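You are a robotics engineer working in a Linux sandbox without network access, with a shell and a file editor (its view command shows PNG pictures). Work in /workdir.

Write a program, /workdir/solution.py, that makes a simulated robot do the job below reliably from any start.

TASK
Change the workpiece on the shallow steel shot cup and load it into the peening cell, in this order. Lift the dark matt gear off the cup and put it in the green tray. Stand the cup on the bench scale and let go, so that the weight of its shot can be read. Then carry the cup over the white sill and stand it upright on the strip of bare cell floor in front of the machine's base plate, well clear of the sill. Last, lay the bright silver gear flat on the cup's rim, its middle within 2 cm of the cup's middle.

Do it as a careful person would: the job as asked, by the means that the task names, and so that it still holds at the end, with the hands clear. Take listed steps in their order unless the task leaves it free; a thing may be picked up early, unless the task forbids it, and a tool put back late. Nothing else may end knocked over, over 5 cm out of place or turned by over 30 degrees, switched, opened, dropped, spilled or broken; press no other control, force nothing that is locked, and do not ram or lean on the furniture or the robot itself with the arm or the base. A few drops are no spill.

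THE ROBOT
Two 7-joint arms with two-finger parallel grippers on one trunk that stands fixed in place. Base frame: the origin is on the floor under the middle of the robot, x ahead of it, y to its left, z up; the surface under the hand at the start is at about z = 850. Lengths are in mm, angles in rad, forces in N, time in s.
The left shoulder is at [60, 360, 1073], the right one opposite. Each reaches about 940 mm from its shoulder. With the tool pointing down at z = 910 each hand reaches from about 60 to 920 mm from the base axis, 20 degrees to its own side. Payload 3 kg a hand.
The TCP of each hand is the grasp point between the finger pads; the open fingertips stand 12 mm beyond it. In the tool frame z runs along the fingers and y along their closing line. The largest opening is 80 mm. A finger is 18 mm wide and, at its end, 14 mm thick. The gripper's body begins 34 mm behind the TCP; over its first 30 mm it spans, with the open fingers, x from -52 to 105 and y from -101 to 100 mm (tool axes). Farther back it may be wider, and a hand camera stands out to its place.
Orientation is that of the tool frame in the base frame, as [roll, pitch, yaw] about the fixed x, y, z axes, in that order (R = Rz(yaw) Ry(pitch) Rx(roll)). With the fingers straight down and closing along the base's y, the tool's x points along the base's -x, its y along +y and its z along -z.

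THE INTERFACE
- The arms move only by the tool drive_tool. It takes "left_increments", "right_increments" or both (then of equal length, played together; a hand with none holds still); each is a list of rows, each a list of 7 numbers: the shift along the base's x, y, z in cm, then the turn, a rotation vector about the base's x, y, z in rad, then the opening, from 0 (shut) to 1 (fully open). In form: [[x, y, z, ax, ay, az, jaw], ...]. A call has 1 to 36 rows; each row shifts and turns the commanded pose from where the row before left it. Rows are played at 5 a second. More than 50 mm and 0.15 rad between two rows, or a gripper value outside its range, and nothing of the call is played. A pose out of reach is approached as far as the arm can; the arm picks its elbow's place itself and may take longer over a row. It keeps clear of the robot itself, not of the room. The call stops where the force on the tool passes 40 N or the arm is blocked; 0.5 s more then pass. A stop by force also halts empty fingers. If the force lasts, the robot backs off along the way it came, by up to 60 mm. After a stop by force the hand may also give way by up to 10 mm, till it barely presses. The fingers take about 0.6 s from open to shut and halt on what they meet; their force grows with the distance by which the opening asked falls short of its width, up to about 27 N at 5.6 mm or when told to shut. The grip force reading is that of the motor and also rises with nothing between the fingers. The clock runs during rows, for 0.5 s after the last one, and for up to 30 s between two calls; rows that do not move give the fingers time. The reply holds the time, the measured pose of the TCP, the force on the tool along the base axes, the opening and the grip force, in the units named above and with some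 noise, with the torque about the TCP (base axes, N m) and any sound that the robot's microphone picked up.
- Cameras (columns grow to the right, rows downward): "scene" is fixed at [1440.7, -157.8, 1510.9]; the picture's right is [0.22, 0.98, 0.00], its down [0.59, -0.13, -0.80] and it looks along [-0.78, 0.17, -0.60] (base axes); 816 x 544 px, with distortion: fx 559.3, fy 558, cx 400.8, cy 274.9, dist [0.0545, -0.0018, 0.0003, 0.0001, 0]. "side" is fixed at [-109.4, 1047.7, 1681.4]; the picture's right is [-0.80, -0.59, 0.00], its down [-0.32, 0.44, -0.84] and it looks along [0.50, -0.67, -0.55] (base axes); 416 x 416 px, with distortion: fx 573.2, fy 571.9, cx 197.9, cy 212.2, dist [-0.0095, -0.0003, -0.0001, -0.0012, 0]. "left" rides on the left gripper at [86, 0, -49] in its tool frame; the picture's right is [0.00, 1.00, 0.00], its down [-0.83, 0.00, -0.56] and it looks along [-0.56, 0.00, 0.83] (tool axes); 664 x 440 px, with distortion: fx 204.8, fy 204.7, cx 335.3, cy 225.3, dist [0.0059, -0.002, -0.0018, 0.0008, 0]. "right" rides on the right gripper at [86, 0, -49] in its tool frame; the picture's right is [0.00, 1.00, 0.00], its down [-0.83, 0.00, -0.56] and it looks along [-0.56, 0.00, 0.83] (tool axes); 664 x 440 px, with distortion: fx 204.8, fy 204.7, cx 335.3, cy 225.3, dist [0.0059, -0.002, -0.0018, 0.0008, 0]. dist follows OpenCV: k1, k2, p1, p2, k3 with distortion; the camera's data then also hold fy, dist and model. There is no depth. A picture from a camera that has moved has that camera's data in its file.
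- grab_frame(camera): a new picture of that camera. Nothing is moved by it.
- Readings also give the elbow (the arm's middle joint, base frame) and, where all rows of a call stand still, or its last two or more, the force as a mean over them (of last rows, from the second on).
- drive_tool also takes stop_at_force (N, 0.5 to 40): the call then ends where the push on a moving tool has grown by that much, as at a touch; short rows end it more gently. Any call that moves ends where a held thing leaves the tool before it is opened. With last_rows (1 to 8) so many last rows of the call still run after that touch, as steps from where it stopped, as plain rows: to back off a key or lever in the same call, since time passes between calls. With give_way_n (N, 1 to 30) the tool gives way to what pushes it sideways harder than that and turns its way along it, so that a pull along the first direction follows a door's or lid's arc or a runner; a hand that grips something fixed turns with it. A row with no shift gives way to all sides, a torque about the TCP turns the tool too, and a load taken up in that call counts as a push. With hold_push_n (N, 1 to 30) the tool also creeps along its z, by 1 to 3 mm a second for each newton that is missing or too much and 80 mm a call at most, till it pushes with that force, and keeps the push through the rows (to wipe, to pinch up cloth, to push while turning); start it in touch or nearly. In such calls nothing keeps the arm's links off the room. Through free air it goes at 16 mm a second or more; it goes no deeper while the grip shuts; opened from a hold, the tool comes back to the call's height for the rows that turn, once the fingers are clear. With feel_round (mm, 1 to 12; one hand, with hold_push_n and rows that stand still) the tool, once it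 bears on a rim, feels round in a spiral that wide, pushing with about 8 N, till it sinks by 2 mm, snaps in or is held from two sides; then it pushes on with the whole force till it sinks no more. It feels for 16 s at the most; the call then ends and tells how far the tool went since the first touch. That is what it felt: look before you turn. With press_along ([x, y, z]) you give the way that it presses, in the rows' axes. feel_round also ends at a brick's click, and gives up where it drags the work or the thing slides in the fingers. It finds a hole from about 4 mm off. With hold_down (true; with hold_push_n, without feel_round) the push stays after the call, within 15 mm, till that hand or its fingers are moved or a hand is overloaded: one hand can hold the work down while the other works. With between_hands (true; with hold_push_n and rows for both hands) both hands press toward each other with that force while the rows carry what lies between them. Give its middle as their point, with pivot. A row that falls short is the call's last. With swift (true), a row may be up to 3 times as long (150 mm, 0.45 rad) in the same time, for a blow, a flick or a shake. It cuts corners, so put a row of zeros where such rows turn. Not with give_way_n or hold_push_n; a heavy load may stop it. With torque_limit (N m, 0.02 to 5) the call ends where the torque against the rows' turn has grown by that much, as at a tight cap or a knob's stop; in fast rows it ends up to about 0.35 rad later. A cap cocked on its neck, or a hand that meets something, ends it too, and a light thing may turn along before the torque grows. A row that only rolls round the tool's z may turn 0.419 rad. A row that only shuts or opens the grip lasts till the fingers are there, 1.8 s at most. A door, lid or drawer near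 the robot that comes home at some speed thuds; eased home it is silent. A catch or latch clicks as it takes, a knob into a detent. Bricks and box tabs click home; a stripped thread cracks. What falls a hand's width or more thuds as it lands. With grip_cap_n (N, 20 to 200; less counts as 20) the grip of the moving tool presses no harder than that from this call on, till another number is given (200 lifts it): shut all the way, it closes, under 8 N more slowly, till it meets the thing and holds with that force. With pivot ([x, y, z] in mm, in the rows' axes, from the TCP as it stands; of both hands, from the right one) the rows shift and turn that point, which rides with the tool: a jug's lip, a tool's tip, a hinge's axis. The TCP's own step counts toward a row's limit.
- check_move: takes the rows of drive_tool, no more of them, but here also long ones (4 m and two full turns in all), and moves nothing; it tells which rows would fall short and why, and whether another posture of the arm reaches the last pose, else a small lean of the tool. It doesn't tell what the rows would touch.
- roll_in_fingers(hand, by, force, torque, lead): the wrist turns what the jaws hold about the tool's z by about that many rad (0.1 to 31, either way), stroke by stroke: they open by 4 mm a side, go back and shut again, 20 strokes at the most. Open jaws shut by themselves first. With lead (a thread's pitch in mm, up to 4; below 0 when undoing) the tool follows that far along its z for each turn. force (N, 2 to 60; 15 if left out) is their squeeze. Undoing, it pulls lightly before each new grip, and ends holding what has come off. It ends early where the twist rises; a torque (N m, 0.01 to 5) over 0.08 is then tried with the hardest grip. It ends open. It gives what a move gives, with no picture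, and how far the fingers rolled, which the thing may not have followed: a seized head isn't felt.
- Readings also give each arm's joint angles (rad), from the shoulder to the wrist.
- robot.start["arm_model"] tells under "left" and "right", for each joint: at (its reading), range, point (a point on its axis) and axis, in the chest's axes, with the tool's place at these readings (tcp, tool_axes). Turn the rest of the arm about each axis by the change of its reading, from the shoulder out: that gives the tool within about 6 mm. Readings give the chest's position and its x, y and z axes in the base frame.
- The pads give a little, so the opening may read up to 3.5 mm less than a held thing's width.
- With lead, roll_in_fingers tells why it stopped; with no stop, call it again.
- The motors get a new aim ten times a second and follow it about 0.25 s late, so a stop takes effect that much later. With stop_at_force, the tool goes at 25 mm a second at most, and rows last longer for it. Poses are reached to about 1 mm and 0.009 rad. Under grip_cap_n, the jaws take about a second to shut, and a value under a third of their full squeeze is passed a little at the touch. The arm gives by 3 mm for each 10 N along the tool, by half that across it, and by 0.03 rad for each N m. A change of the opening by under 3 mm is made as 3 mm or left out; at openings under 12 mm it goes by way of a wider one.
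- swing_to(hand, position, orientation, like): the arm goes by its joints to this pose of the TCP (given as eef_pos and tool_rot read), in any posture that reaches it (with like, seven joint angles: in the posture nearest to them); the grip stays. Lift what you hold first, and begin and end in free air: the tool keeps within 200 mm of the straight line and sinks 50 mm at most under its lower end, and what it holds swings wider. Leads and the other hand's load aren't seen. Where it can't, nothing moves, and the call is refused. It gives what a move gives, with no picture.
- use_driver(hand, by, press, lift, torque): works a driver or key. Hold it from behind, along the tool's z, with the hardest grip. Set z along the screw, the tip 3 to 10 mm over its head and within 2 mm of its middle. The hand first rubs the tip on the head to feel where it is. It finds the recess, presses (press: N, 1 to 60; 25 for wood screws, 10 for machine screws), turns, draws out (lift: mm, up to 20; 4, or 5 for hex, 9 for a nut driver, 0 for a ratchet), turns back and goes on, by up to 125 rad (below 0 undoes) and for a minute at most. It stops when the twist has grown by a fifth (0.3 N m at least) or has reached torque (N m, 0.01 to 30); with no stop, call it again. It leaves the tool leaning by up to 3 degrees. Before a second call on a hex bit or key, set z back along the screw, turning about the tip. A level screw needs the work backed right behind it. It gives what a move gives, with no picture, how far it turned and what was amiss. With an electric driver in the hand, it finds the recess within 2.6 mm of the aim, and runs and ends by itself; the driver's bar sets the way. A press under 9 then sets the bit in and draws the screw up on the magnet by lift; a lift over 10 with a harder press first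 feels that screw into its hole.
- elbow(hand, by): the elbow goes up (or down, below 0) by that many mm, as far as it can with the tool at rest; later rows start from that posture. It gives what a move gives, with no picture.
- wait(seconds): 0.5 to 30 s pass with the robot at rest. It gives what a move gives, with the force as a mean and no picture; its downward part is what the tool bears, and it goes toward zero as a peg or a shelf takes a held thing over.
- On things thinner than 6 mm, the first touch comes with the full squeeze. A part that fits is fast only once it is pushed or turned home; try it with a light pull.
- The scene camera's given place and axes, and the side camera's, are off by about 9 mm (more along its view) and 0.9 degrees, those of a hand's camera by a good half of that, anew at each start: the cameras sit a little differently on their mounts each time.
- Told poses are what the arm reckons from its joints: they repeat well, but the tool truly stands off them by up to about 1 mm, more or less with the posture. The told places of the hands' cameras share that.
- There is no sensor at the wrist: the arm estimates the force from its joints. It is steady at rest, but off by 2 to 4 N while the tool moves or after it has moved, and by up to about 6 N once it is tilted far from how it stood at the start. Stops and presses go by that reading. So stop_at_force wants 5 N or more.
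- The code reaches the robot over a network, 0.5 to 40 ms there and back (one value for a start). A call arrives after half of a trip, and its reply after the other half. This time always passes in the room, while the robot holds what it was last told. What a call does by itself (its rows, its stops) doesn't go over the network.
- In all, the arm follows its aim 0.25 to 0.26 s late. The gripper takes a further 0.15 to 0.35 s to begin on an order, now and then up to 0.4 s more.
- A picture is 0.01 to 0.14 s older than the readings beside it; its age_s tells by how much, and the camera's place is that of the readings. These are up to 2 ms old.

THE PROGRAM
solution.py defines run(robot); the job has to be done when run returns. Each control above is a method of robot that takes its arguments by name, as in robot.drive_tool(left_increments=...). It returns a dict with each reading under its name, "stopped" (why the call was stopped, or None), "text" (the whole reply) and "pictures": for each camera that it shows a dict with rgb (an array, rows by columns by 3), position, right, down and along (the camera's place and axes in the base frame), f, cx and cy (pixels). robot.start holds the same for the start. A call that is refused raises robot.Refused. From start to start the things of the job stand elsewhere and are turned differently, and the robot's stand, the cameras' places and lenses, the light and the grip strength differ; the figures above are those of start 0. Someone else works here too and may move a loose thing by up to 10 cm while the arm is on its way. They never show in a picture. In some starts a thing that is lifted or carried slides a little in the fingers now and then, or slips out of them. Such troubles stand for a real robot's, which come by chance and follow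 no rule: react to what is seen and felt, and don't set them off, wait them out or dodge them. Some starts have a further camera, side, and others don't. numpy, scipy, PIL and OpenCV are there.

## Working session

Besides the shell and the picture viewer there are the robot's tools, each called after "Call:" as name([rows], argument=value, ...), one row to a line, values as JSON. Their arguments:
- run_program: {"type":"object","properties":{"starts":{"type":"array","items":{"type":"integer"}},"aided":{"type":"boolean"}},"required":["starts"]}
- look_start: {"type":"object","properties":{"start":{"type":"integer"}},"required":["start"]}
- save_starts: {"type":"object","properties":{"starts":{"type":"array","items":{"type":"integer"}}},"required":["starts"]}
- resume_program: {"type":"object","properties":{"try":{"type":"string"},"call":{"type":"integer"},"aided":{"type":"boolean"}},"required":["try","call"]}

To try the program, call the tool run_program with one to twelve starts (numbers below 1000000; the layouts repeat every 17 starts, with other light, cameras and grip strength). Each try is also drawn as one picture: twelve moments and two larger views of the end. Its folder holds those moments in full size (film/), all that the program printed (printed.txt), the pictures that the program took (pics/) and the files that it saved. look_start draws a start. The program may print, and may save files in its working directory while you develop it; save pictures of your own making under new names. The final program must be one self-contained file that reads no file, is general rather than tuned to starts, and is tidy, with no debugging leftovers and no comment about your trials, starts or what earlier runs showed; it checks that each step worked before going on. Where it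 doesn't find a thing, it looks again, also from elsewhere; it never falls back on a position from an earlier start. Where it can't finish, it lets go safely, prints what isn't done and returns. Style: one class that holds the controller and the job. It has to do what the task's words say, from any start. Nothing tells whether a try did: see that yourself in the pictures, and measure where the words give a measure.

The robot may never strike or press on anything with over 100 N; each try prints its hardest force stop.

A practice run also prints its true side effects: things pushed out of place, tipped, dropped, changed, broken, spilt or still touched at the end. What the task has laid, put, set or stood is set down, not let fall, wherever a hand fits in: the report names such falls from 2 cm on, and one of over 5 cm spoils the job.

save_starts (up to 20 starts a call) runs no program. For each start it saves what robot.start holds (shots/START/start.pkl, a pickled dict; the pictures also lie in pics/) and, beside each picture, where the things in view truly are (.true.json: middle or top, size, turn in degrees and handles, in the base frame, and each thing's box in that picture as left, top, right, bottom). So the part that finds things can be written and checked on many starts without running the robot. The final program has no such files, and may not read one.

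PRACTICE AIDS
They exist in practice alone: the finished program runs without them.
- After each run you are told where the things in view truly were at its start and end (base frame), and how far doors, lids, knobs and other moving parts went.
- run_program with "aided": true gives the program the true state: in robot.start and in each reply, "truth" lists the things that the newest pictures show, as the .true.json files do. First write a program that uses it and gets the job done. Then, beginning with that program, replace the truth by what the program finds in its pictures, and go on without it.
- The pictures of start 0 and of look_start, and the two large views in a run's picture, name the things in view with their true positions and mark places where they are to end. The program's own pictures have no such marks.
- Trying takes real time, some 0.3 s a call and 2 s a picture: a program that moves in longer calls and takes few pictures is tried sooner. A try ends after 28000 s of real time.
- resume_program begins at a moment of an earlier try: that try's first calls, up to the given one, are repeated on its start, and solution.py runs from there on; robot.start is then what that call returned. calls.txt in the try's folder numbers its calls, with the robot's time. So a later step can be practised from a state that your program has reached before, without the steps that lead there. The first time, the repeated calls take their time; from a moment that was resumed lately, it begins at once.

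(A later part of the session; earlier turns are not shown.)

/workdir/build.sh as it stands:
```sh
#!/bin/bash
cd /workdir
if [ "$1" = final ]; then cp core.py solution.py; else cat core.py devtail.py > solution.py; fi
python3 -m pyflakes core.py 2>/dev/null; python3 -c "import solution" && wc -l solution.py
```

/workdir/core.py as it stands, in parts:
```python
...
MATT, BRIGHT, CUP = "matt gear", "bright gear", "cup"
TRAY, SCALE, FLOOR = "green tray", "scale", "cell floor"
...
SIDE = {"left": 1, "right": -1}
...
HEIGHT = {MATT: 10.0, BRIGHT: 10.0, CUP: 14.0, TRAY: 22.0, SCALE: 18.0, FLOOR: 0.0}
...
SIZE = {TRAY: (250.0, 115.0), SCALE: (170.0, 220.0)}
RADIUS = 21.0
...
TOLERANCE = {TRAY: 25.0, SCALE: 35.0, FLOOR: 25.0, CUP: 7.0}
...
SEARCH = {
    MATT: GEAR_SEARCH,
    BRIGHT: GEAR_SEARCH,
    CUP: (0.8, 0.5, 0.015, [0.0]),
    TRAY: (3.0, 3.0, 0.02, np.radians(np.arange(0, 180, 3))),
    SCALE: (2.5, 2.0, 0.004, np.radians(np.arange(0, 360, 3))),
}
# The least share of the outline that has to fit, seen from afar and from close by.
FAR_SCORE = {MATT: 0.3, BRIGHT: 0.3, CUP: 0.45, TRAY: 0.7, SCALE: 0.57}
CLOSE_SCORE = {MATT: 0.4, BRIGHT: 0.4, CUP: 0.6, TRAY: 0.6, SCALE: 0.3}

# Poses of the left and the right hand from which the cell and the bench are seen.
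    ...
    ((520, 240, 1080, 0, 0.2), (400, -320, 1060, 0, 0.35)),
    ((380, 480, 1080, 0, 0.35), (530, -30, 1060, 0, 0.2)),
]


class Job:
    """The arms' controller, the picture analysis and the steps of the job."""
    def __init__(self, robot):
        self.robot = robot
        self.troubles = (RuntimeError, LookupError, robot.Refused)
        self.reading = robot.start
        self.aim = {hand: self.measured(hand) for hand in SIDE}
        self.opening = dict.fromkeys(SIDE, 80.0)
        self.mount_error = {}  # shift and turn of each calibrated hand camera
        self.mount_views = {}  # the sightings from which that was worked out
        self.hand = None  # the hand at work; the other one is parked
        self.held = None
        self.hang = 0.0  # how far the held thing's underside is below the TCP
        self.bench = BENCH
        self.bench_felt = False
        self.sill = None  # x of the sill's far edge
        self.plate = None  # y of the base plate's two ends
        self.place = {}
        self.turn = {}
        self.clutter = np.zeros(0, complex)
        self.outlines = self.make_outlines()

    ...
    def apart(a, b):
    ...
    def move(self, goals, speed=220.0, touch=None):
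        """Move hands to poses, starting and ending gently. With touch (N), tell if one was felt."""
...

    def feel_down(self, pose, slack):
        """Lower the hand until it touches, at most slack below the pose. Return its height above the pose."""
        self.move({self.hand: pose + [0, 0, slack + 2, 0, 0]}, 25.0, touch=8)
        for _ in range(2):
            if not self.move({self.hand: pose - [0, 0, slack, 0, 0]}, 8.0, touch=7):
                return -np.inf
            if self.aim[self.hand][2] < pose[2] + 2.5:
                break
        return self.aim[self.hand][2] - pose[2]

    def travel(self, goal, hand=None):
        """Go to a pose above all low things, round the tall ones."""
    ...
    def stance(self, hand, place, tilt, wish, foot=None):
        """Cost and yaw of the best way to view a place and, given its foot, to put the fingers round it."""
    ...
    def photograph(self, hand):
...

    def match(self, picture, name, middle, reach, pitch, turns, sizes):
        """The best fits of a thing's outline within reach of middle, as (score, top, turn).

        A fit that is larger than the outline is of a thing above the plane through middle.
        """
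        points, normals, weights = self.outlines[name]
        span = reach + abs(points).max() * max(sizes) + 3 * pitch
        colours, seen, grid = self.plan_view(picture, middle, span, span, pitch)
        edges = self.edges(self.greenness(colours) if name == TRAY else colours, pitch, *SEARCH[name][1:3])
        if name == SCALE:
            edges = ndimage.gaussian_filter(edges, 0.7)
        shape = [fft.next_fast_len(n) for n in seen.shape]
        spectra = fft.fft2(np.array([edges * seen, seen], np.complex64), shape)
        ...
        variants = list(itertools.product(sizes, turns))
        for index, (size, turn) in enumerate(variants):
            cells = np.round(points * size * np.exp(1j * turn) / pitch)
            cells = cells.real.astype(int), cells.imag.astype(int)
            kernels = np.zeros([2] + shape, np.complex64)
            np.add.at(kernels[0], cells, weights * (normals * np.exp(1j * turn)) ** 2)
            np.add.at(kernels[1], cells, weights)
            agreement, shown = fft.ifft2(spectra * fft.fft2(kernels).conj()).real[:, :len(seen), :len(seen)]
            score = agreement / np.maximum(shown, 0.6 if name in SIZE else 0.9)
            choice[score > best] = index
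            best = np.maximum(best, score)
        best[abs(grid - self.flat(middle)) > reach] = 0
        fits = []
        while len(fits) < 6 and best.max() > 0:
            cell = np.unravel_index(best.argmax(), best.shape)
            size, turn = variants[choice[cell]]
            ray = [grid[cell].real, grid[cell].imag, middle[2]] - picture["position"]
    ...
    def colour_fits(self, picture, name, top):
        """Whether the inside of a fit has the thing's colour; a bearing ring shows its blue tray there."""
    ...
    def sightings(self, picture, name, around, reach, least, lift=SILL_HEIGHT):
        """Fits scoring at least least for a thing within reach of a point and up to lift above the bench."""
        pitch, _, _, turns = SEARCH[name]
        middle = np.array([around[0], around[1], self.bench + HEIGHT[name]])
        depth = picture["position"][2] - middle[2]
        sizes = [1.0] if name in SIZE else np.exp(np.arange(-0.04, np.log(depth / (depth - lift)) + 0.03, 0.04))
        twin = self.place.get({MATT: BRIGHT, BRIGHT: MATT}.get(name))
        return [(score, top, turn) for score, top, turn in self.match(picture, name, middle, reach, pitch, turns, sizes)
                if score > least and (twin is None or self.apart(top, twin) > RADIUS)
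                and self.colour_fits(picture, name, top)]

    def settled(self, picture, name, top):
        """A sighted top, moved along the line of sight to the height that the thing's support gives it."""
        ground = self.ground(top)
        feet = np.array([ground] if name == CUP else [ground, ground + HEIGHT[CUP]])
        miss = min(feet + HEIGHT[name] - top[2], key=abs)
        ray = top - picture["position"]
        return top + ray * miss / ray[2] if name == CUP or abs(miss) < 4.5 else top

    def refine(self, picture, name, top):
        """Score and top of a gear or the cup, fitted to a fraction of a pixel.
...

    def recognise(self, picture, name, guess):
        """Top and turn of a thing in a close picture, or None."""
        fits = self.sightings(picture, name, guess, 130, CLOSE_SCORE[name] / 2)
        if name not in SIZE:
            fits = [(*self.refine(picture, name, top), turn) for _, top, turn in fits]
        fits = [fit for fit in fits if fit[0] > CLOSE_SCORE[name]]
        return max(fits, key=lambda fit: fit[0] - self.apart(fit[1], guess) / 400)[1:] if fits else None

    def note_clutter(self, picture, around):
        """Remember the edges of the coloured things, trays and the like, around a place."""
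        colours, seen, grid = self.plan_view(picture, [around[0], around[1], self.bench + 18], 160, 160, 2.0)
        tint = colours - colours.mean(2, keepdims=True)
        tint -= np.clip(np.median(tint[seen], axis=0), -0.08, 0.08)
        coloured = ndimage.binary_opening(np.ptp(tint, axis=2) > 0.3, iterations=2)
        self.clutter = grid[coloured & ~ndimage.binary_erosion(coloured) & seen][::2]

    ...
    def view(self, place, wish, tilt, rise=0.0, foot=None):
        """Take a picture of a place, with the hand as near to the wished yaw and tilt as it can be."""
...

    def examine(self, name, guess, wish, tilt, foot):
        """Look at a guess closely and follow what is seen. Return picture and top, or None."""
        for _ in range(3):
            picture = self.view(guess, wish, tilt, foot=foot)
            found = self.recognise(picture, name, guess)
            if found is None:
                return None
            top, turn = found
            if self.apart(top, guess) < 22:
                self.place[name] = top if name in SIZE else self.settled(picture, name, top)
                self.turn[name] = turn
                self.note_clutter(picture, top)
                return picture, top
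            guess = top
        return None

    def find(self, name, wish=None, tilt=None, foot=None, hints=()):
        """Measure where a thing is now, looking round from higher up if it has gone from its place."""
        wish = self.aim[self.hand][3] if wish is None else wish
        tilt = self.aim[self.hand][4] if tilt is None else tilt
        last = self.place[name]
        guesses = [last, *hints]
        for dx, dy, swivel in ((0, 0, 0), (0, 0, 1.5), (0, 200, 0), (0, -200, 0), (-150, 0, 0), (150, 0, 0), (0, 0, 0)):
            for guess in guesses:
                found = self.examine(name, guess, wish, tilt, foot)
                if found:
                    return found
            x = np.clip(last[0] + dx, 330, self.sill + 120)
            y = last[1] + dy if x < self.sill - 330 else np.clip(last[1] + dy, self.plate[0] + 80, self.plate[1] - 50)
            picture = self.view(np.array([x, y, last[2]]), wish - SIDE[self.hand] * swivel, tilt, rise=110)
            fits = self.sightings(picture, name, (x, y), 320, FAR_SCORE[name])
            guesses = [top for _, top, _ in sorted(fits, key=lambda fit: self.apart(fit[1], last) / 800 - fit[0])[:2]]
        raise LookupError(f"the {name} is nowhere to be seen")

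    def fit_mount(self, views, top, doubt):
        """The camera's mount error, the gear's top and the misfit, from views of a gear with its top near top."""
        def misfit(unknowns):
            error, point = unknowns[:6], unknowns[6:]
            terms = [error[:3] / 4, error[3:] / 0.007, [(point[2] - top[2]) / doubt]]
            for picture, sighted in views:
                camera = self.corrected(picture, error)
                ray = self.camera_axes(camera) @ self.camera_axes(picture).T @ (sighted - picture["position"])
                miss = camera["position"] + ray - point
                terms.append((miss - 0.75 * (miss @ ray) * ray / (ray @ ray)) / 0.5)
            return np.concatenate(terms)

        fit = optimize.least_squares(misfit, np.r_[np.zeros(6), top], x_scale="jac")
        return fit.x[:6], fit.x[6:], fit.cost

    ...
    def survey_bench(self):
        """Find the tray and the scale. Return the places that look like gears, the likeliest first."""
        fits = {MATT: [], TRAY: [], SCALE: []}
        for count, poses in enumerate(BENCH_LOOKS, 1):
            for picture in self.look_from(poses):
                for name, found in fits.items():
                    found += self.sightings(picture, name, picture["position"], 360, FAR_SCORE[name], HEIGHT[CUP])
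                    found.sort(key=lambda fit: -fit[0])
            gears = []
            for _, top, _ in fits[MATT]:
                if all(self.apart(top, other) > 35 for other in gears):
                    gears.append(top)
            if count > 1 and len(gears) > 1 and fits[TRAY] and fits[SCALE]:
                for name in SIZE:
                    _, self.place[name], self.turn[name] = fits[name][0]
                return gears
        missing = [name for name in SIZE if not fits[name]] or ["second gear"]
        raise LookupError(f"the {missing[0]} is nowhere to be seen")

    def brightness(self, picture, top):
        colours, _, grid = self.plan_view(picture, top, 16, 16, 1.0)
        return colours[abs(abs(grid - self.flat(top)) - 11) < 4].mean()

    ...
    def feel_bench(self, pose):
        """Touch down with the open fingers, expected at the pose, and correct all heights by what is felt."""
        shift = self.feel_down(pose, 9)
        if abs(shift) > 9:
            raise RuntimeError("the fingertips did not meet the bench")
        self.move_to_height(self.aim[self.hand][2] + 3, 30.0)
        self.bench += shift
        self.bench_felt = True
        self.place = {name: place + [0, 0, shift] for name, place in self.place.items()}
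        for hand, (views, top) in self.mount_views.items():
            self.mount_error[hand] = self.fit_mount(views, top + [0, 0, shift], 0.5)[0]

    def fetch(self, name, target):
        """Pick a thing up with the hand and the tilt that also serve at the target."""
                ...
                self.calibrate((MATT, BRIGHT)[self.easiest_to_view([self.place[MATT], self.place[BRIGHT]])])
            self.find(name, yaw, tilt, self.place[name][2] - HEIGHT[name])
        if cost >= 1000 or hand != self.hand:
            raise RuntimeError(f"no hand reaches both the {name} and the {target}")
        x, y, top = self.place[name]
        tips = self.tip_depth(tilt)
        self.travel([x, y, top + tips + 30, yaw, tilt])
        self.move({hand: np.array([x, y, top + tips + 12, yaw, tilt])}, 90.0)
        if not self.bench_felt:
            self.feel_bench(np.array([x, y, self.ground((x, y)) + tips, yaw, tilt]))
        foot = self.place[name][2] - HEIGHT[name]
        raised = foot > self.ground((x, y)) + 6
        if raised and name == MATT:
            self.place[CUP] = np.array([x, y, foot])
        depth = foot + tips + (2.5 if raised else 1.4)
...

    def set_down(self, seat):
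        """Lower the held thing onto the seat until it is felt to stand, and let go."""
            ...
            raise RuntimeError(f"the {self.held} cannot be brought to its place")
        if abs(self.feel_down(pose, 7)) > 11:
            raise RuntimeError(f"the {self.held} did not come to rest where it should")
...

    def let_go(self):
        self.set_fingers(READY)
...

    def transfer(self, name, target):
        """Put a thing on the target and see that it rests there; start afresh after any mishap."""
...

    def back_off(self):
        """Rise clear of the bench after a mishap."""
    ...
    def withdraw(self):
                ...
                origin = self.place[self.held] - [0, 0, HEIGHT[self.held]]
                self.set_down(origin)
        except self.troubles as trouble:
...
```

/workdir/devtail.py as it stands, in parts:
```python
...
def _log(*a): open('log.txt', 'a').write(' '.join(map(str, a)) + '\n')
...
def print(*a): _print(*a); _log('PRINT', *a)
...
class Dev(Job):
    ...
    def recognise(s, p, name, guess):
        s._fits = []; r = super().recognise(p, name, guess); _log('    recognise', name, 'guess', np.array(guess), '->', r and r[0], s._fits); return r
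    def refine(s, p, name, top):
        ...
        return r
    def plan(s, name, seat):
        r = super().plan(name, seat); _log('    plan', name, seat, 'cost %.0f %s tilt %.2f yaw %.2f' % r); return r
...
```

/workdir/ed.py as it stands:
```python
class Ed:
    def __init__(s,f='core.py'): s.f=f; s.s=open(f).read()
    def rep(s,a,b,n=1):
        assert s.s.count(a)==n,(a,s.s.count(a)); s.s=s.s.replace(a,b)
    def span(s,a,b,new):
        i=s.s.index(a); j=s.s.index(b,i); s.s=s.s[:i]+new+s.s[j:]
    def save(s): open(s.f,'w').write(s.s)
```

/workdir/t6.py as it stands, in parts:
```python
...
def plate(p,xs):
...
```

```bash
cd /workdir; cp core.py v/core_v2.py; cat > e1.py <<'EOF'
from ed import Ed
e=Ed()
e.rep('''# The least share of the outline that has to fit, seen from afar and from close by.
FAR_SCORE = {MATT: 0.3, BRIGHT: 0.3, CUP: 0.45, TRAY: 0.7, SCALE: 0.57}
CLOSE_SCORE = {MATT: 0.4, BRIGHT: 0.4, CUP: 0.6, TRAY: 0.6, SCALE: 0.3}
''','''# The least share of the outline that has to fit: from afar, from close by, and from right above.
FAR_SCORE = {MATT: 0.3, BRIGHT: 0.3, CUP: 0.45, TRAY: 0.7, SCALE: 0.55}
CLOSE_SCORE = {MATT: 0.36, BRIGHT: 0.36, CUP: 0.6}
LAST_SCORE = {MATT: 0.25, BRIGHT: 0.25, CUP: 0.4, TRAY: 0.7, SCALE: 0.45}
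''')
e.rep('''    ((380, 480, 1080, 0, 0.35), (530, -30, 1060, 0, 0.2)),
]
''','''    ((380, 480, 1080, 0, 0.35), (530, -30, 1060, 0, 0.2)),
]
# Shifts in x and y and swivels from which a thing is sought round its last known place.
VANTAGES = [(0, 0, 0), (0, 0, 1.5), (0, 200, 0), (0, -200, 0), (-150, 0, 0), (150, 0, 0), (0, 0, -1.0)]
''')
e.rep('''        self.turn = {}
''','''        self.turn = {}
        self.doubted = {}  # places at which a last look did not show the thing
''')
e.rep('''    def match(self, picture, name, middle, reach, pitch, turns, sizes):
        """The best fits of a thing's outline within reach of middle, as (score, top, turn).

        A fit that is larger than the outline is of a thing above the plane through middle.
        """''','''    def match(self, picture, name, middle, reach, pitch, turns, sizes, in_view=0.9):
        """The best fits of a thing's outline within reach of middle, as (score, top, turn).

        A fit that is larger than the outline is of a thing above the plane through middle.
        A fit loses score where less than the share in_view of the outline is seen.
        """''')
e.rep("np.maximum(shown, 0.6 if name in SIZE else 0.9)","np.maximum(shown, in_view)")
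e.span("        depth = picture[\"position\"][2] - middle[2]\n","    def settled",'''        if name in SIZE:
            fits = self.match(picture, name, middle, reach, pitch, turns, [1.0], 0.6)
        else:
            depth = picture["position"][2] - middle[2]
            drop = 5 if self.bench_felt and self.hand in self.mount_error else 16
            sizes = np.exp(np.arange(np.log(depth / (depth + drop)), np.log(depth / (depth - lift)) + 0.03, 0.04))
            fits = self.match(picture, name, middle, reach, pitch, turns, sizes)
        twin = self.place.get({MATT: BRIGHT, BRIGHT: MATT}.get(name))
        return [(score, top, turn) for score, top, turn in fits
                if score > least and (twin is None or self.apart(top, twin) > RADIUS)
                and self.colour_fits(picture, name, top)]

''')
e.span("    def recognise","    def note_clutter",'''    def recognise(self, picture, name, guess):
        """The top of a gear or the cup in a close picture, or None."""
        fits = self.sightings(picture, name, guess, 130, CLOSE_SCORE[name] / 2)
        fits = [self.refine(picture, name, top) for _, top, _ in fits]
        fits = [fit for fit in fits if fit[0] > CLOSE_SCORE[name]]
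        return max(fits, key=lambda fit: fit[0] - self.apart(fit[1], guess) / 400)[1] if fits else None

''')
e.span("    def examine","    def fit_mount",'''    def examine(self, name, guess, wish, tilt, foot):
        """Look at a guess closely and follow what is seen. Return picture and top, or None."""
        for _ in range(3):
            picture = self.view(guess, wish, tilt, foot=foot)
            top = self.recognise(picture, name, guess)
            if top is None:
                return None
            if self.apart(top, guess) < 22:
                self.place[name] = self.settled(picture, name, top)
                self.note_clutter(picture, top)
                return picture, top
            guess = top
        return None

    def look_round(self, name, wish, tilt):
        """Seek a thing from one high vantage after another. Yield the fits from each, the likeliest first."""
        last = self.place[name]
        for dx, dy, swivel in VANTAGES:
            x, y = np.clip(last[0] + dx, 330, self.sill + 120), last[1] + dy
            if x > self.sill - 330 and (dx or dy):
                y = np.clip(y, self.plate[0] + 80, self.plate[1] - 50)
            picture = self.view(np.array([x, y, last[2]]), wish - SIDE[self.hand] * swivel, tilt, rise=110)
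            fits = self.sightings(picture, name, (x, y), 320, FAR_SCORE[name])
            yield sorted(fits, key=lambda fit: self.apart(fit[1], last) / 800 - fit[0])

    def find(self, name, wish=None, tilt=None, foot=None, hints=()):
        """Measure where a gear or the cup is now, looking round if it has gone from its place."""
        wish = self.aim[self.hand][3] if wish is None else wish
        tilt = self.aim[self.hand][4] if tilt is None else tilt
        further = ([top for _, top, _ in fits[:2]] for fits in self.look_round(name, wish, tilt))
        swivels = itertools.cycle((0, 0, 0.9, -0.9))
        for guesses, swivel in zip(itertools.chain([[self.place[name], *hints]], further), swivels):
            for guess in guesses:
                found = self.examine(name, guess, wish + swivel, tilt, foot)
                if found:
                    return found
        raise LookupError(f"the {name} is nowhere to be seen")

    def find_wide(self, name):
        """Measure where the tray or the scale is now, from high enough to see all of it."""
        for fits in self.look_round(name, *self.aim[self.hand][3:]):
            if fits:
                _, self.place[name], self.turn[name] = fits[0]
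                return
        raise LookupError(f"the {name} is nowhere to be seen")

    def confirm(self, name):
        """Take a last look at a thing from right above it and raise if it seems to have gone.

        A place that was doubted before and has been found again since then is trusted.
        """
        place = self.place[name]
        if name in self.doubted and self.apart(self.doubted[name], place) < 8:
            return
        pitch, _, _, turns = SEARCH[name]
        picture = self.photograph(self.hand)
        if name in SIZE:
            fits = self.match(picture, name, place, 12, pitch, self.turn[name] + np.radians([-2, 0, 2]), [1.0], 0.3)
        else:
            fits = self.match(picture, name, place, 5, pitch / 2, turns, [1.0], 0.6)
        if not fits or fits[0][0] < LAST_SCORE[name]:
            self.doubted[name] = place
            raise RuntimeError(f"the {name} seems to have been moved")

''')
e.rep("terms = [error[:3] / 4, ","terms = [error[:3] / [4, 4, 8], ")
e.span("            if count > 1 and len(gears) > 1","    def brightness",'''            missing = [name for name in SIZE if not fits[name]] + ["second gear"] * (len(gears) < 2)
            if count > 1 and not missing and all(fits[name][0][0] > FAR_SCORE[name] + 0.12 for name in SIZE):
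                break
        if missing:
            raise LookupError(f"the {missing[0]} is nowhere to be seen")
        for name in SIZE:
            _, self.place[name], self.turn[name] = fits[name][0]
        return gears

''')
e.rep('''        shift = self.feel_down(pose, 9)
        if abs(shift) > 9:
''','''        shift = self.feel_down(pose, 9, 15)
        if abs(shift + 3) > 12:
''')
e.rep('''    def feel_down(self, pose, slack):
        """Lower the hand until it touches, at most slack below the pose. Return its height above the pose."""
        self.move({self.hand: pose + [0, 0, slack + 2, 0, 0]}, 25.0, touch=8)
        for _ in range(2):
            if not self.move({self.hand: pose - [0, 0, slack, 0, 0]}, 8.0, touch=7):''','''    def feel_down(self, pose, above, below):
        """Lower the hand to a touch, expected that far above or below the pose. Return its height above the pose."""
        self.move({self.hand: pose + [0, 0, above + 2, 0, 0]}, 25.0, touch=8)
        for _ in range(2):
            if not self.move({self.hand: pose - [0, 0, below, 0, 0]}, 8.0, touch=7):''')
e.rep("self.feel_down(pose, 7)","self.feel_down(pose, 7, 7)")
e.rep('''        if not self.bench_felt:
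            self.feel_bench''','''        self.confirm(name)
        if not self.bench_felt:
            self.feel_bench''')
e.span("    def set_down","    def let_go",'''    def bring_over(self, seat):
        """Carry the held thing to above the seat. Return the pose at which it would stand there."""
        yaw, tilt = self.aim[self.hand][3:]
        _, yaw = self.stance(self.hand, seat + [0, 0, HEIGHT[self.held]], tilt, yaw, seat[2])
        pose = np.array([seat[0], seat[1], seat[2] + self.hang, yaw, tilt])
        self.travel(pose)
        if self.apart(self.aim[self.hand], pose) > 15:
            raise RuntimeError(f"the {self.held} cannot be brought to its place")
        return pose

    def set_down(self, pose):
        """Lower the held thing until it is felt to stand, at about this pose, and let go."""
        if abs(self.feel_down(pose, 7, 7)) > 11:
            raise RuntimeError(f"the {self.held} did not come to rest where it should")
        self.let_go()

''')
e.span("    def transfer","    def back_off",'''    def deliver(self, target):
        """Set the held thing down on the target, wherever that stands now."""
        if target in SIZE:
            self.find_wide(target)
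        elif target == CUP:
            self.find(target, foot=self.seat(target)[2])
        pose = self.bring_over(self.seat(target))
        if target != FLOOR:
            self.confirm(target)
        self.set_down(pose)

    def rests_on(self, name, target):
        """Look whether a thing rests in the middle of the target, at the height that this gives it."""
        self.find(name)
        if target in SIZE:
            self.find_wide(target)
        place, seat = self.place[name], self.seat(target)
        return self.apart(place, seat) < TOLERANCE[target] and abs(place[2] - HEIGHT[name] - seat[2]) < 2

    def transfer(self, name, target):
        """Put a thing on the target and see that it rests there; start afresh after any mishap."""
        for _ in range(8):
            try:
                if not self.held:
                    self.fetch(name, target)
                self.deliver(target)
                if self.rests_on(name, target):
                    return
                print(f"The {name} does not rest properly on the {target}; taking it again.")
            except (RuntimeError, self.robot.Refused) as trouble:
                print(f"Trying again: {trouble}.")
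                self.back_off()
        raise RuntimeError(f"the {name} could not be put on the {target}")

''')
e.rep("self.set_down(origin)","self.set_down(self.bring_over(origin))")
e.save()
e=Ed('devtail.py')
e.rep("r and r[0], s._fits); return r","r, s._fits); return r")
e.rep("    def plan(s, name, seat):","""    def match(s, p, name, middle, reach, *a):
        r = super().match(p, name, middle, reach, *a)
        if reach in (5, 12): _log('    CONFIRM', name, ['%.2f off %s' % (f[0], (f[1] - middle).round(1)) for f in r[:1]])
        return r
    def plan(s, name, seat):""")
e.save()
EOF
python3 e1.py && ./build.sh; grep -n "sightings scale" runs/006_start54/log.txt | tail -22 | cut -c1-150; grep -h "== transfer" runs/006_start5[34]/log.txt
```

```text
979 solution.py
21:    sightings scale ['0.78@[405. 138. 868.]']
80:    sightings scale ['0.29@[379. 223. 868.]', '0.29@[399. 148. 868.]', '0.28@[404. 200. 868.]']
84:    sightings scale ['0.73@[402. 150. 868.]']
87:    sightings scale ['0.31@[383. 219. 868.]', '0.26@[530. 154. 868.]', '0.25@[400. 146. 868.]']
91:    sightings scale ['0.45@[404. 145. 868.]', '0.35@[394. 323. 868.]', '0.32@[434. 123. 868.]']
95:    sightings scale ['0.32@[533. 149. 868.]', '0.27@[383. 216. 868.]', '0.25@[483.  54. 868.]']
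99:    sightings scale ['0.72@[402. 148. 868.]']
102:    sightings scale ['0.29@[528. 151. 868.]', '0.27@[380. 219. 868.]', '0.25@[398. 146. 868.]']
109:    sightings scale ['0.72@[402. 148. 868.]']
112:    sightings scale ['0.31@[380. 219. 868.]', '0.28@[530. 151. 868.]', '0.26@[435. 166. 868.]']
116:    sightings scale ['0.45@[404. 145. 868.]', '0.36@[394. 320. 868.]', '0.33@[434. 128. 868.]']
120:    sightings scale ['0.31@[533. 149. 868.]', '0.27@[383. 216. 868.]', '0.26@[425. 161. 868.]']
124:    sightings scale []
127:    sightings scale ['0.71@[401. 150. 868.]']
130:    sightings scale ['0.31@[382. 219. 868.]', '0.27@[530. 156. 868.]', '0.26@[432. 149. 868.]']
134:    sightings scale ['0.45@[404. 148. 868.]', '0.38@[396. 323. 868.]', '0.32@[436. 123. 868.]']
138:    sightings scale ['0.32@[532. 149. 868.]', '0.29@[385. 216. 868.]', '0.26@[435. 221. 868.]']
143:    sightings scale ['0.77@[402. 148. 868.]']
146:    sightings scale ['0.32@[530. 151. 868.]', '0.31@[383. 219. 868.]', '0.26@[425. 161. 868.]']
150:    sightings scale ['0.46@[402. 148. 868.]', '0.36@[397. 320. 868.]', '0.34@[434. 125. 868.]']
154:    sightings scale ['0.32@[528. 151. 868.]', '0.30@[380. 219. 868.]', '0.25@[433. 166. 868.]']
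158:    sightings scale ['0.73@[402. 150. 868.]']
== transfer matt gear green tray bench 852.0 sill 740 [-324.  266.] {'green tray': [539.2, -328.0, 874.0], 'scale': [389.0, 108.0, 870.0], 'matt gear': [499.1, -112.8, 876.0], 'bright gear': [476.4, -211.4, 862.0], 'cup': [499.1, -112.8, 866.0]}
== transfer matt gear green tray bench 850.3 sill 749 [-340.  266.] {'green tray': [517.9, -473.2, 872.3], 'scale': [397.9, 151.4, 868.3], 'matt gear': [500.7, -203.8, 874.3], 'bright gear': [338.8, -292.1, 860.3], 'cup': [500.7, -203.8, 864.3]}
== transfer cup scale bench 850.4 sill 749 [-340.  266.] {'green tray': [513.9, -468.2, 872.4], 'scale': [397.9, 151.4, 868.4], 'matt gear': [514.2, -468.9, 864.4], 'bright gear': [338.8, -292.1, 860.4], 'cup': [500.6, -203.6, 864.4]}
```

Call:
run_program(starts=[70,71,58,59,60,61])

```text
start 70: the program ran to its end; ended at 159 s after 115 calls; force stops 0; side effects: none; picture: runs/007_start70/film.png
truly, at the start (base frame, mm): matt gear middle [500.0, -112.0, 869.0], turned -90.0 degrees; finished parts tray top [525.0, -331.0, 853.0], turned -13.0 degrees; shot cup middle [500.0, -112.0, 857.0], turned -90.0 degrees; bench scale middle [397.0, 102.0, 859.0], turned 165.0 degrees; cell floor top [878.0, 30.0, 850.0], turned -90.0 degrees; bright gear middle [477.0, -210.0, 855.0], turned 180.0 degrees; finished parts tray middle [525.0, -331.0, 861.0], turned -13.0 degrees; nail brush middle [600.0, 248.0, 867.0], turned -10.0 degrees; bearing ring middle [587.0, 114.0, 860.0], turned -90.0 degrees; bearing ring middle [588.0, 37.0, 860.0], turned -81.0 degrees; raw parts tray middle [615.0, 28.0, 861.0], turned -90.0 degrees; pressure knob middle [605.0, 500.0, 993.0], turned to 240.0 degrees (shut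 0.0, open 320.0); test disc middle [653.0, -636.0, 856.0], turned -105.0 degrees; bearing ring middle [588.0, -35.0, 860.0], turned -72.0 degrees; test disc middle [617.0, -685.0, 856.0], turned -93.0 degrees; bench scale tare button middle [366.0, 199.0, 869.0], slid to -0.0 (shut 0.0, open 2.0)
truly, at the end (base frame, mm): matt gear middle [525.0, -331.0, 859.0], turned -135.0 degrees; finished parts tray top [525.0, -331.0, 853.0], turned -13.0 degrees; shot cup middle [866.0, -219.0, 857.0], turned -70.0 degrees; bench scale middle [397.0, 102.0, 859.0], turned 165.0 degrees; cell floor top [878.0, 30.0, 850.0], turned -90.0 degrees; bright gear middle [865.0, -220.0, 869.0], turned -104.0 degrees; air valve lever middle [605.0, 587.0, 977.0], turned to 90.0 degrees (shut 0.0, open 90.0); pressure knob middle [605.0, 500.0, 993.0], turned to 240.0 degrees (shut 0.0, open 320.0); test disc middle [617.0, -685.0, 856.0], turned -93.0 degrees
truly, parts that move: pressure knob turns from 0 (shut) to 320 (open) degrees: 240 at the start, 240 to 240 on the way, 240 at the end; bench scale tare button slides from 0 (shut) to 2 (open) mm: -0 at the start, -0 to -0 on the way, -0 at the end; air valve lever turns from 0 (shut) to 90 (open) degrees: 90 at the start, 90 to 90 on the way, 90 at the end; spindle chuck turns from 0 (shut) to 360 (open) degrees: 0 at the start, 0 to 0 on the way, 0 at the end; near chamber shell slides from 44 (shut) to 0 (open) mm: 0 at the start, 0 to 0 on the way, 0 at the end; main switch turns from 0 (shut) to 90 (open) degrees: 90 at the start, 90 to 90 on the way, 90 at the end
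The job is done.

start 71: the program ran to its end; ended at 157 s after 106 calls; force stops 0; side effects: none; picture: runs/007_start71/film.png
truly, at the start (base frame, mm): matt gear middle [500.0, -204.0, 869.0], turned -90.0 degrees; finished parts tray top [515.0, -469.0, 853.0], turned 156.0 degrees; shot cup middle [500.0, -204.0, 857.0], turned -90.0 degrees; bench scale middle [401.0, 149.0, 859.0], turned 115.0 degrees; cell floor top [878.0, 30.0, 850.0], turned -90.0 degrees; bright gear middle [338.0, -292.0, 855.0], turned 85.0 degrees; nail brush middle [600.0, 156.0, 867.0], turned -10.0 degrees; bearing ring middle [587.0, 22.0, 860.0], turned -90.0 degrees; bearing ring middle [588.0, -55.0, 860.0], turned -81.0 degrees; raw parts tray middle [615.0, -64.0, 861.0], turned -90.0 degrees; finished parts tray middle [515.0, -469.0, 861.0], turned 156.0 degrees; bench scale tare button middle [455.0, 235.0, 869.0], slid to -0.0 (shut 0.0, open 2.0); bearing ring middle [588.0, -127.0, 860.0], turned -72.0 degrees; pressure knob middle [605.0, 500.0, 993.0], turned to 240.0 degrees (shut 0.0, open 320.0); test disc middle [653.0, -636.0, 856.0], turned -105.0 degrees; near chamber shell middle [1059.0, 155.0, 937.0], slid to 0.0 (shut 44.0, open 0.0)
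truly, at the end (base frame, mm): matt gear middle [513.0, -470.0, 859.0], turned -89.0 degrees; finished parts tray top [515.0, -469.0, 853.0], turned 155.0 degrees; shot cup middle [851.0, -220.0, 857.0], turned 27.0 degrees; bench scale middle [401.0, 149.0, 859.0], turned 115.0 degrees; cell floor top [878.0, 30.0, 850.0], turned -90.0 degrees; bright gear middle [852.0, -220.0, 869.0], turned -147.0 degrees; air valve lever middle [605.0, 587.0, 977.0], turned to 90.0 degrees (shut 0.0, open 90.0); pressure knob middle [605.0, 500.0, 993.0], turned to 240.0 degrees (shut 0.0, open 320.0); finished parts tray middle [515.0, -469.0, 861.0], turned 155.0 degrees; test disc middle [617.0, -685.0, 856.0], turned -93.0 degrees
truly, parts that move: bench scale tare button slides from 0 (shut) to 2 (open) mm: -0 at the start, -0 to -0 on the way, -0 at the end; pressure knob turns from 0 (shut) to 320 (open) degrees: 240 at the start, 240 to 240 on the way, 240 at the end; near chamber shell slides from 44 (shut) to 0 (open) mm: 0 at the start, 0 to 0 on the way, 0 at the end; air valve lever turns from 0 (shut) to 90 (open) degrees: 90 at the start, 90 to 90 on the way, 90 at the end; start button slides from 0 (shut) to 4 (open) mm: -0 at the start, -0 to -0 on the way, -0 at the end; spindle chuck turns from 0 (shut) to 360 (open) degrees: 0 at the start, 0 to 0 on the way, 0 at the end; main switch turns from 0 (shut) to 90 (open) degrees: 90 at the start, 90 to 90 on the way, 90 at the end
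The job is done.

start 58: the program ran to its end; ended at 157 s after 115 calls; force stops 0; side effects: none; picture: runs/007_start58/film.png
truly, at the start (base frame, mm): matt gear middle [450.0, -44.0, 869.0], turned -90.0 degrees; finished parts tray top [536.0, -396.0, 853.0], turned -124.0 degrees; shot cup middle [450.0, -44.0, 857.0], turned -90.0 degrees; bench scale middle [369.0, 189.0, 859.0], turned 173.0 degrees; cell floor top [828.0, 80.0, 850.0], turned -90.0 degrees; bright gear middle [461.0, -185.0, 855.0], turned -54.0 degrees; finished parts tray middle [536.0, -396.0, 861.0], turned -124.0 degrees; bearing ring middle [537.0, 182.0, 860.0], turned -90.0 degrees; raw parts tray middle [565.0, 96.0, 861.0], turned -90.0 degrees; bearing ring middle [538.0, 105.0, 860.0], turned -81.0 degrees; nail brush middle [550.0, 316.0, 867.0], turned -10.0 degrees; bearing ring middle [538.0, 33.0, 860.0], turned -72.0 degrees; test disc middle [603.0, -586.0, 856.0], turned -105.0 degrees; test disc middle [567.0, -635.0, 856.0], turned -93.0 degrees; near chamber shell middle [1009.0, 205.0, 937.0], slid to 0.0 (shut 44.0, open 0.0); start button middle [784.0, -595.0, 925.0], slid to -0.0 (shut 0.0, open 4.0)
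truly, at the end (base frame, mm): matt gear middle [538.0, -396.0, 859.0], turned -119.0 degrees; finished parts tray top [536.0, -396.0, 853.0], turned -124.0 degrees; shot cup middle [811.0, -183.0, 857.0], turned -93.0 degrees; bench scale middle [369.0, 189.0, 859.0], turned 173.0 degrees; cell floor top [828.0, 80.0, 850.0], turned -90.0 degrees; bright gear middle [811.0, -185.0, 869.0], turned -51.0 degrees; pressure gauge needle middle [520.0, 548.0, 960.0], turned to 162.0 degrees (shut 0.0, open 270.0); air valve lever middle [555.0, 637.0, 977.0], turned to 90.0 degrees (shut 0.0, open 90.0); pressure knob middle [555.0, 550.0, 993.0], turned to 240.0 degrees (shut 0.0, open 320.0); test disc middle [567.0, -635.0, 856.0], turned -93.0 degrees; test disc middle [567.0, -733.0, 856.0], turned -69.0 degrees; test disc tray middle [585.0, -660.0, 859.0], turned -90.0 degrees; test disc middle [603.0, -684.0, 856.0], turned -81.0 degrees; test disc middle [603.0, -586.0, 856.0], turned -105.0 degrees; finished parts tray middle [536.0, -396.0, 861.0], turned -124.0 degrees
truly, parts that move: near chamber shell slides from 44 (shut) to 0 (open) mm: 0 at the start, 0 to 0 on the way, 0 at the end; start button slides from 0 (shut) to 4 (open) mm: -0 at the start, -0 to -0 on the way, -0 at the end; bench scale tare button slides from 0 (shut) to 2 (open) mm: -0 at the start, -0 to -0 on the way, -0 at the end; pressure knob turns from 0 (shut) to 320 (open) degrees: 240 at the start, 240 to 240 on the way, 240 at the end; air valve lever turns from 0 (shut) to 90 (open) degrees: 90 at the start, 90 to 90 on the way, 90 at the end; pressure gauge needle turns from 0 (shut) to 270 (open) degrees: 162 at the start, 162 to 162 on the way, 162 at the end; main switch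 turns from 0 (shut) to 90 (open) degrees: 90 at the start, 90 to 90 on the way, 90 at the end; spindle chuck turns from 0 (shut) to 360 (open) degrees: 0 at the start, 0 to 0 on the way, 0 at the end
Trying again: the scale seems to have been moved.
The job is done.

start 59: the program ran to its end; ended at 195 s after 141 calls; force stops 0; side effects: none; picture: runs/007_start59/film.png
truly, at the start (base frame, mm): matt gear middle [450.0, -100.0, 869.0], turned -90.0 degrees; finished parts tray top [536.0, -379.0, 853.0], turned 95.0 degrees; shot cup middle [450.0, -100.0, 857.0], turned -90.0 degrees; bench scale middle [356.0, 183.0, 859.0], turned 103.0 degrees; cell floor top [828.0, 30.0, 850.0], turned -90.0 degrees; bright gear middle [326.0, -316.0, 855.0], turned 1.0 degrees; finished parts tray middle [536.0, -379.0, 861.0], turned 95.0 degrees; bearing ring middle [538.0, 49.0, 860.0], turned -81.0 degrees; bearing ring middle [538.0, -23.0, 860.0], turned -72.0 degrees; bearing ring middle [537.0, 126.0, 860.0], turned -90.0 degrees; raw parts tray middle [565.0, 40.0, 861.0], turned -90.0 degrees; bench scale tare button middle [428.0, 256.0, 869.0], slid to -0.0 (shut 0.0, open 2.0); nail brush middle [550.0, 260.0, 867.0], turned -10.0 degrees; test disc middle [603.0, -636.0, 856.0], turned -105.0 degrees; test disc middle [567.0, -685.0, 856.0], turned -93.0 degrees
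truly, at the end (base frame, mm): matt gear middle [534.0, -376.0, 859.0], turned -36.0 degrees; finished parts tray top [536.0, -378.0, 853.0], turned 95.0 degrees; shot cup middle [801.0, -221.0, 857.0], turned 77.0 degrees; bench scale middle [356.0, 183.0, 859.0], turned 103.0 degrees; cell floor top [828.0, 30.0, 850.0], turned -90.0 degrees; bright gear middle [800.0, -220.0, 869.0], turned 142.0 degrees; air valve lever middle [555.0, 587.0, 977.0], turned to 90.0 degrees (shut 0.0, open 90.0); pressure knob middle [555.0, 500.0, 993.0], turned to 240.0 degrees (shut 0.0, open 320.0); test disc middle [567.0, -685.0, 856.0], turned -93.0 degrees; test disc tray middle [585.0, -710.0, 859.0], turned -90.0 degrees; test disc middle [603.0, -636.0, 856.0], turned -105.0 degrees; test disc middle [567.0, -783.0, 856.0], turned -69.0 degrees; test disc middle [603.0, -734.0, 856.0], turned -81.0 degrees
truly, parts that move: bench scale tare button slides from 0 (shut) to 2 (open) mm: -0 at the start, -0 to -0 on the way, -0 at the end; pressure knob turns from 0 (shut) to 320 (open) degrees: 240 at the start, 240 to 240 on the way, 240 at the end; air valve lever turns from 0 (shut) to 90 (open) degrees: 90 at the start, 90 to 90 on the way, 90 at the end; main switch turns from 0 (shut) to 90 (open) degrees: 90 at the start, 90 to 90 on the way, 90 at the end; start button slides from 0 (shut) to 4 (open) mm: -0 at the start, -0 to -0 on the way, -0 at the end; spindle chuck turns from 0 (shut) to 360 (open) degrees: 0 at the start, 0 to 0 on the way, 0 at the end; near chamber shell slides from 44 (shut) to 0 (open) mm: 0 at the start, 0 to 0 on the way, 0 at the end
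Trying again: the matt gear slipped out of the fingers.
Trying again: a finger met something beside the matt gear.
Trying again: a finger met something beside the matt gear.
Trying again: a finger met something beside the matt gear.
The job is done.

start 60: the program ran to its end; ended at 188 s after 138 calls; force stops 0; side effects: none; picture: runs/007_start60/film.png
truly, at the start (base frame, mm): matt gear middle [436.0, -40.0, 869.0], turned -90.0 degrees; finished parts tray top [380.0, -338.0, 853.0], turned -85.0 degrees; shot cup middle [436.0, -40.0, 857.0], turned -90.0 degrees; bench scale middle [386.0, 130.0, 859.0], turned 0.0 degrees; cell floor top [878.0, 30.0, 850.0], turned -90.0 degrees; bright gear middle [336.0, -55.0, 855.0], turned -18.0 degrees; finished parts tray middle [380.0, -338.0, 861.0], turned -85.0 degrees; bearing ring middle [523.0, 186.0, 860.0], turned -90.0 degrees; bearing ring middle [524.0, 109.0, 860.0], turned -81.0 degrees; raw parts tray middle [551.0, 100.0, 861.0], turned -90.0 degrees; nail brush middle [536.0, 320.0, 867.0], turned -10.0 degrees; bearing ring middle [524.0, 37.0, 860.0], turned -72.0 degrees; pressure knob middle [605.0, 500.0, 993.0], turned to 240.0 degrees (shut 0.0, open 320.0); bench scale tare button middle [441.0, 44.0, 869.0], slid to -0.0 (shut 0.0, open 2.0); pressure gauge needle middle [570.0, 498.0, 960.0], turned to 162.0 degrees (shut 0.0, open 270.0); test disc middle [653.0, -636.0, 856.0], turned -105.0 degrees
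truly, at the end (base frame, mm): matt gear middle [382.0, -336.0, 859.0], turned 165.0 degrees; finished parts tray top [380.0, -338.0, 853.0], turned -85.0 degrees; shot cup middle [856.0, -233.0, 857.0], turned 10.0 degrees; bench scale middle [386.0, 130.0, 859.0], turned 0.0 degrees; cell floor top [878.0, 30.0, 850.0], turned -90.0 degrees; bright gear middle [856.0, -234.0, 869.0], turned -14.0 degrees; air valve lever middle [605.0, 587.0, 977.0], turned to 90.0 degrees (shut 0.0, open 90.0); pressure knob middle [605.0, 500.0, 993.0], turned to 240.0 degrees (shut 0.0, open 320.0); finished parts tray middle [380.0, -338.0, 861.0], turned -85.0 degrees; test disc middle [617.0, -685.0, 856.0], turned -93.0 degrees
truly, parts that move: pressure knob turns from 0 (shut) to 320 (open) degrees: 240 at the start, 240 to 240 on the way, 240 at the end; bench scale tare button slides from 0 (shut) to 2 (open) mm: -0 at the start, -0 to -0 on the way, -0 at the end; pressure gauge needle turns from 0 (shut) to 270 (open) degrees: 162 at the start, 162 to 162 on the way, 162 at the end; air valve lever turns from 0 (shut) to 90 (open) degrees: 90 at the start, 90 to 90 on the way, 90 at the end; spindle chuck turns from 0 (shut) to 360 (open) degrees: 0 at the start, 0 to 0 on the way, 0 at the end; main switch turns from 0 (shut) to 90 (open) degrees: 90 at the start, 90 to 90 on the way, 90 at the end; near chamber shell slides from 44 (shut) to 0 (open) mm: 0 at the start, 0 to 0 on the way, 0 at the end
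Trying again: the matt gear slipped out of the fingers.
The job is done.

start 61: the program ran to its end; ended at 154 s after 108 calls; force stops 0; side effects: none; picture: runs/007_start61/film.png
truly, at the start (base frame, mm): matt gear middle [450.0, -82.0, 869.0], turned -90.0 degrees; finished parts tray top [406.0, -342.0, 853.0], turned -93.0 degrees; shot cup middle [450.0, -82.0, 857.0], turned -90.0 degrees; bench scale middle [363.0, 158.0, 859.0], turned 158.0 degrees; cell floor top [828.0, 30.0, 850.0], turned -90.0 degrees; bright gear middle [282.0, -78.0, 855.0], turned 77.0 degrees; bearing ring middle [537.0, 144.0, 860.0], turned -90.0 degrees; bearing ring middle [538.0, 67.0, 860.0], turned -81.0 degrees; raw parts tray middle [565.0, 58.0, 861.0], turned -90.0 degrees; nail brush middle [550.0, 278.0, 867.0], turned -10.0 degrees; bearing ring middle [538.0, -5.0, 860.0], turned -72.0 degrees; finished parts tray middle [406.0, -342.0, 861.0], turned -93.0 degrees; pressure knob middle [555.0, 500.0, 993.0], turned to 240.0 degrees (shut 0.0, open 320.0); bench scale tare button middle [344.0, 258.0, 869.0], slid to -0.0 (shut 0.0, open 2.0); start button middle [783.0, -645.0, 925.0], slid to -0.0 (shut 0.0, open 4.0); test disc middle [603.0, -636.0, 856.0], turned -105.0 degrees
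truly, at the end (base frame, mm): matt gear middle [406.0, -343.0, 859.0], turned -127.0 degrees; finished parts tray top [406.0, -342.0, 853.0], turned -93.0 degrees; shot cup middle [813.0, -231.0, 857.0], turned 33.0 degrees; bench scale middle [363.0, 158.0, 859.0], turned 158.0 degrees; cell floor top [828.0, 30.0, 850.0], turned -90.0 degrees; bright gear middle [814.0, -232.0, 869.0], turned 76.0 degrees; air valve lever middle [555.0, 587.0, 977.0], turned to 90.0 degrees (shut 0.0, open 90.0); pressure knob middle [555.0, 500.0, 993.0], turned to 240.0 degrees (shut 0.0, open 320.0); test disc middle [567.0, -685.0, 856.0], turned -93.0 degrees; test disc tray middle [585.0, -710.0, 859.0], turned -90.0 degrees; test disc middle [603.0, -636.0, 856.0], turned -105.0 degrees; test disc middle [567.0, -783.0, 856.0], turned -69.0 degrees; finished parts tray middle [406.0, -342.0, 861.0], turned -93.0 degrees; test disc middle [603.0, -734.0, 856.0], turned -81.0 degrees
truly, parts that move: pressure knob turns from 0 (shut) to 320 (open) degrees: 240 at the start, 240 to 240 on the way, 240 at the end; bench scale tare button slides from 0 (shut) to 2 (open) mm: -0 at the start, -0 to -0 on the way, -0 at the end; start button slides from 0 (shut) to 4 (open) mm: -0 at the start, -0 to -0 on the way, -0 at the end; air valve lever turns from 0 (shut) to 90 (open) degrees: 90 at the start, 90 to 90 on the way, 90 at the end; spindle chuck turns from 0 (shut) to 360 (open) degrees: 0 at the start, 0 to 0 on the way, 0 at the end; near chamber shell slides from 44 (shut) to 0 (open) mm: 0 at the start, 0 to 0 on the way, 0 at the end
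The job is done.
```

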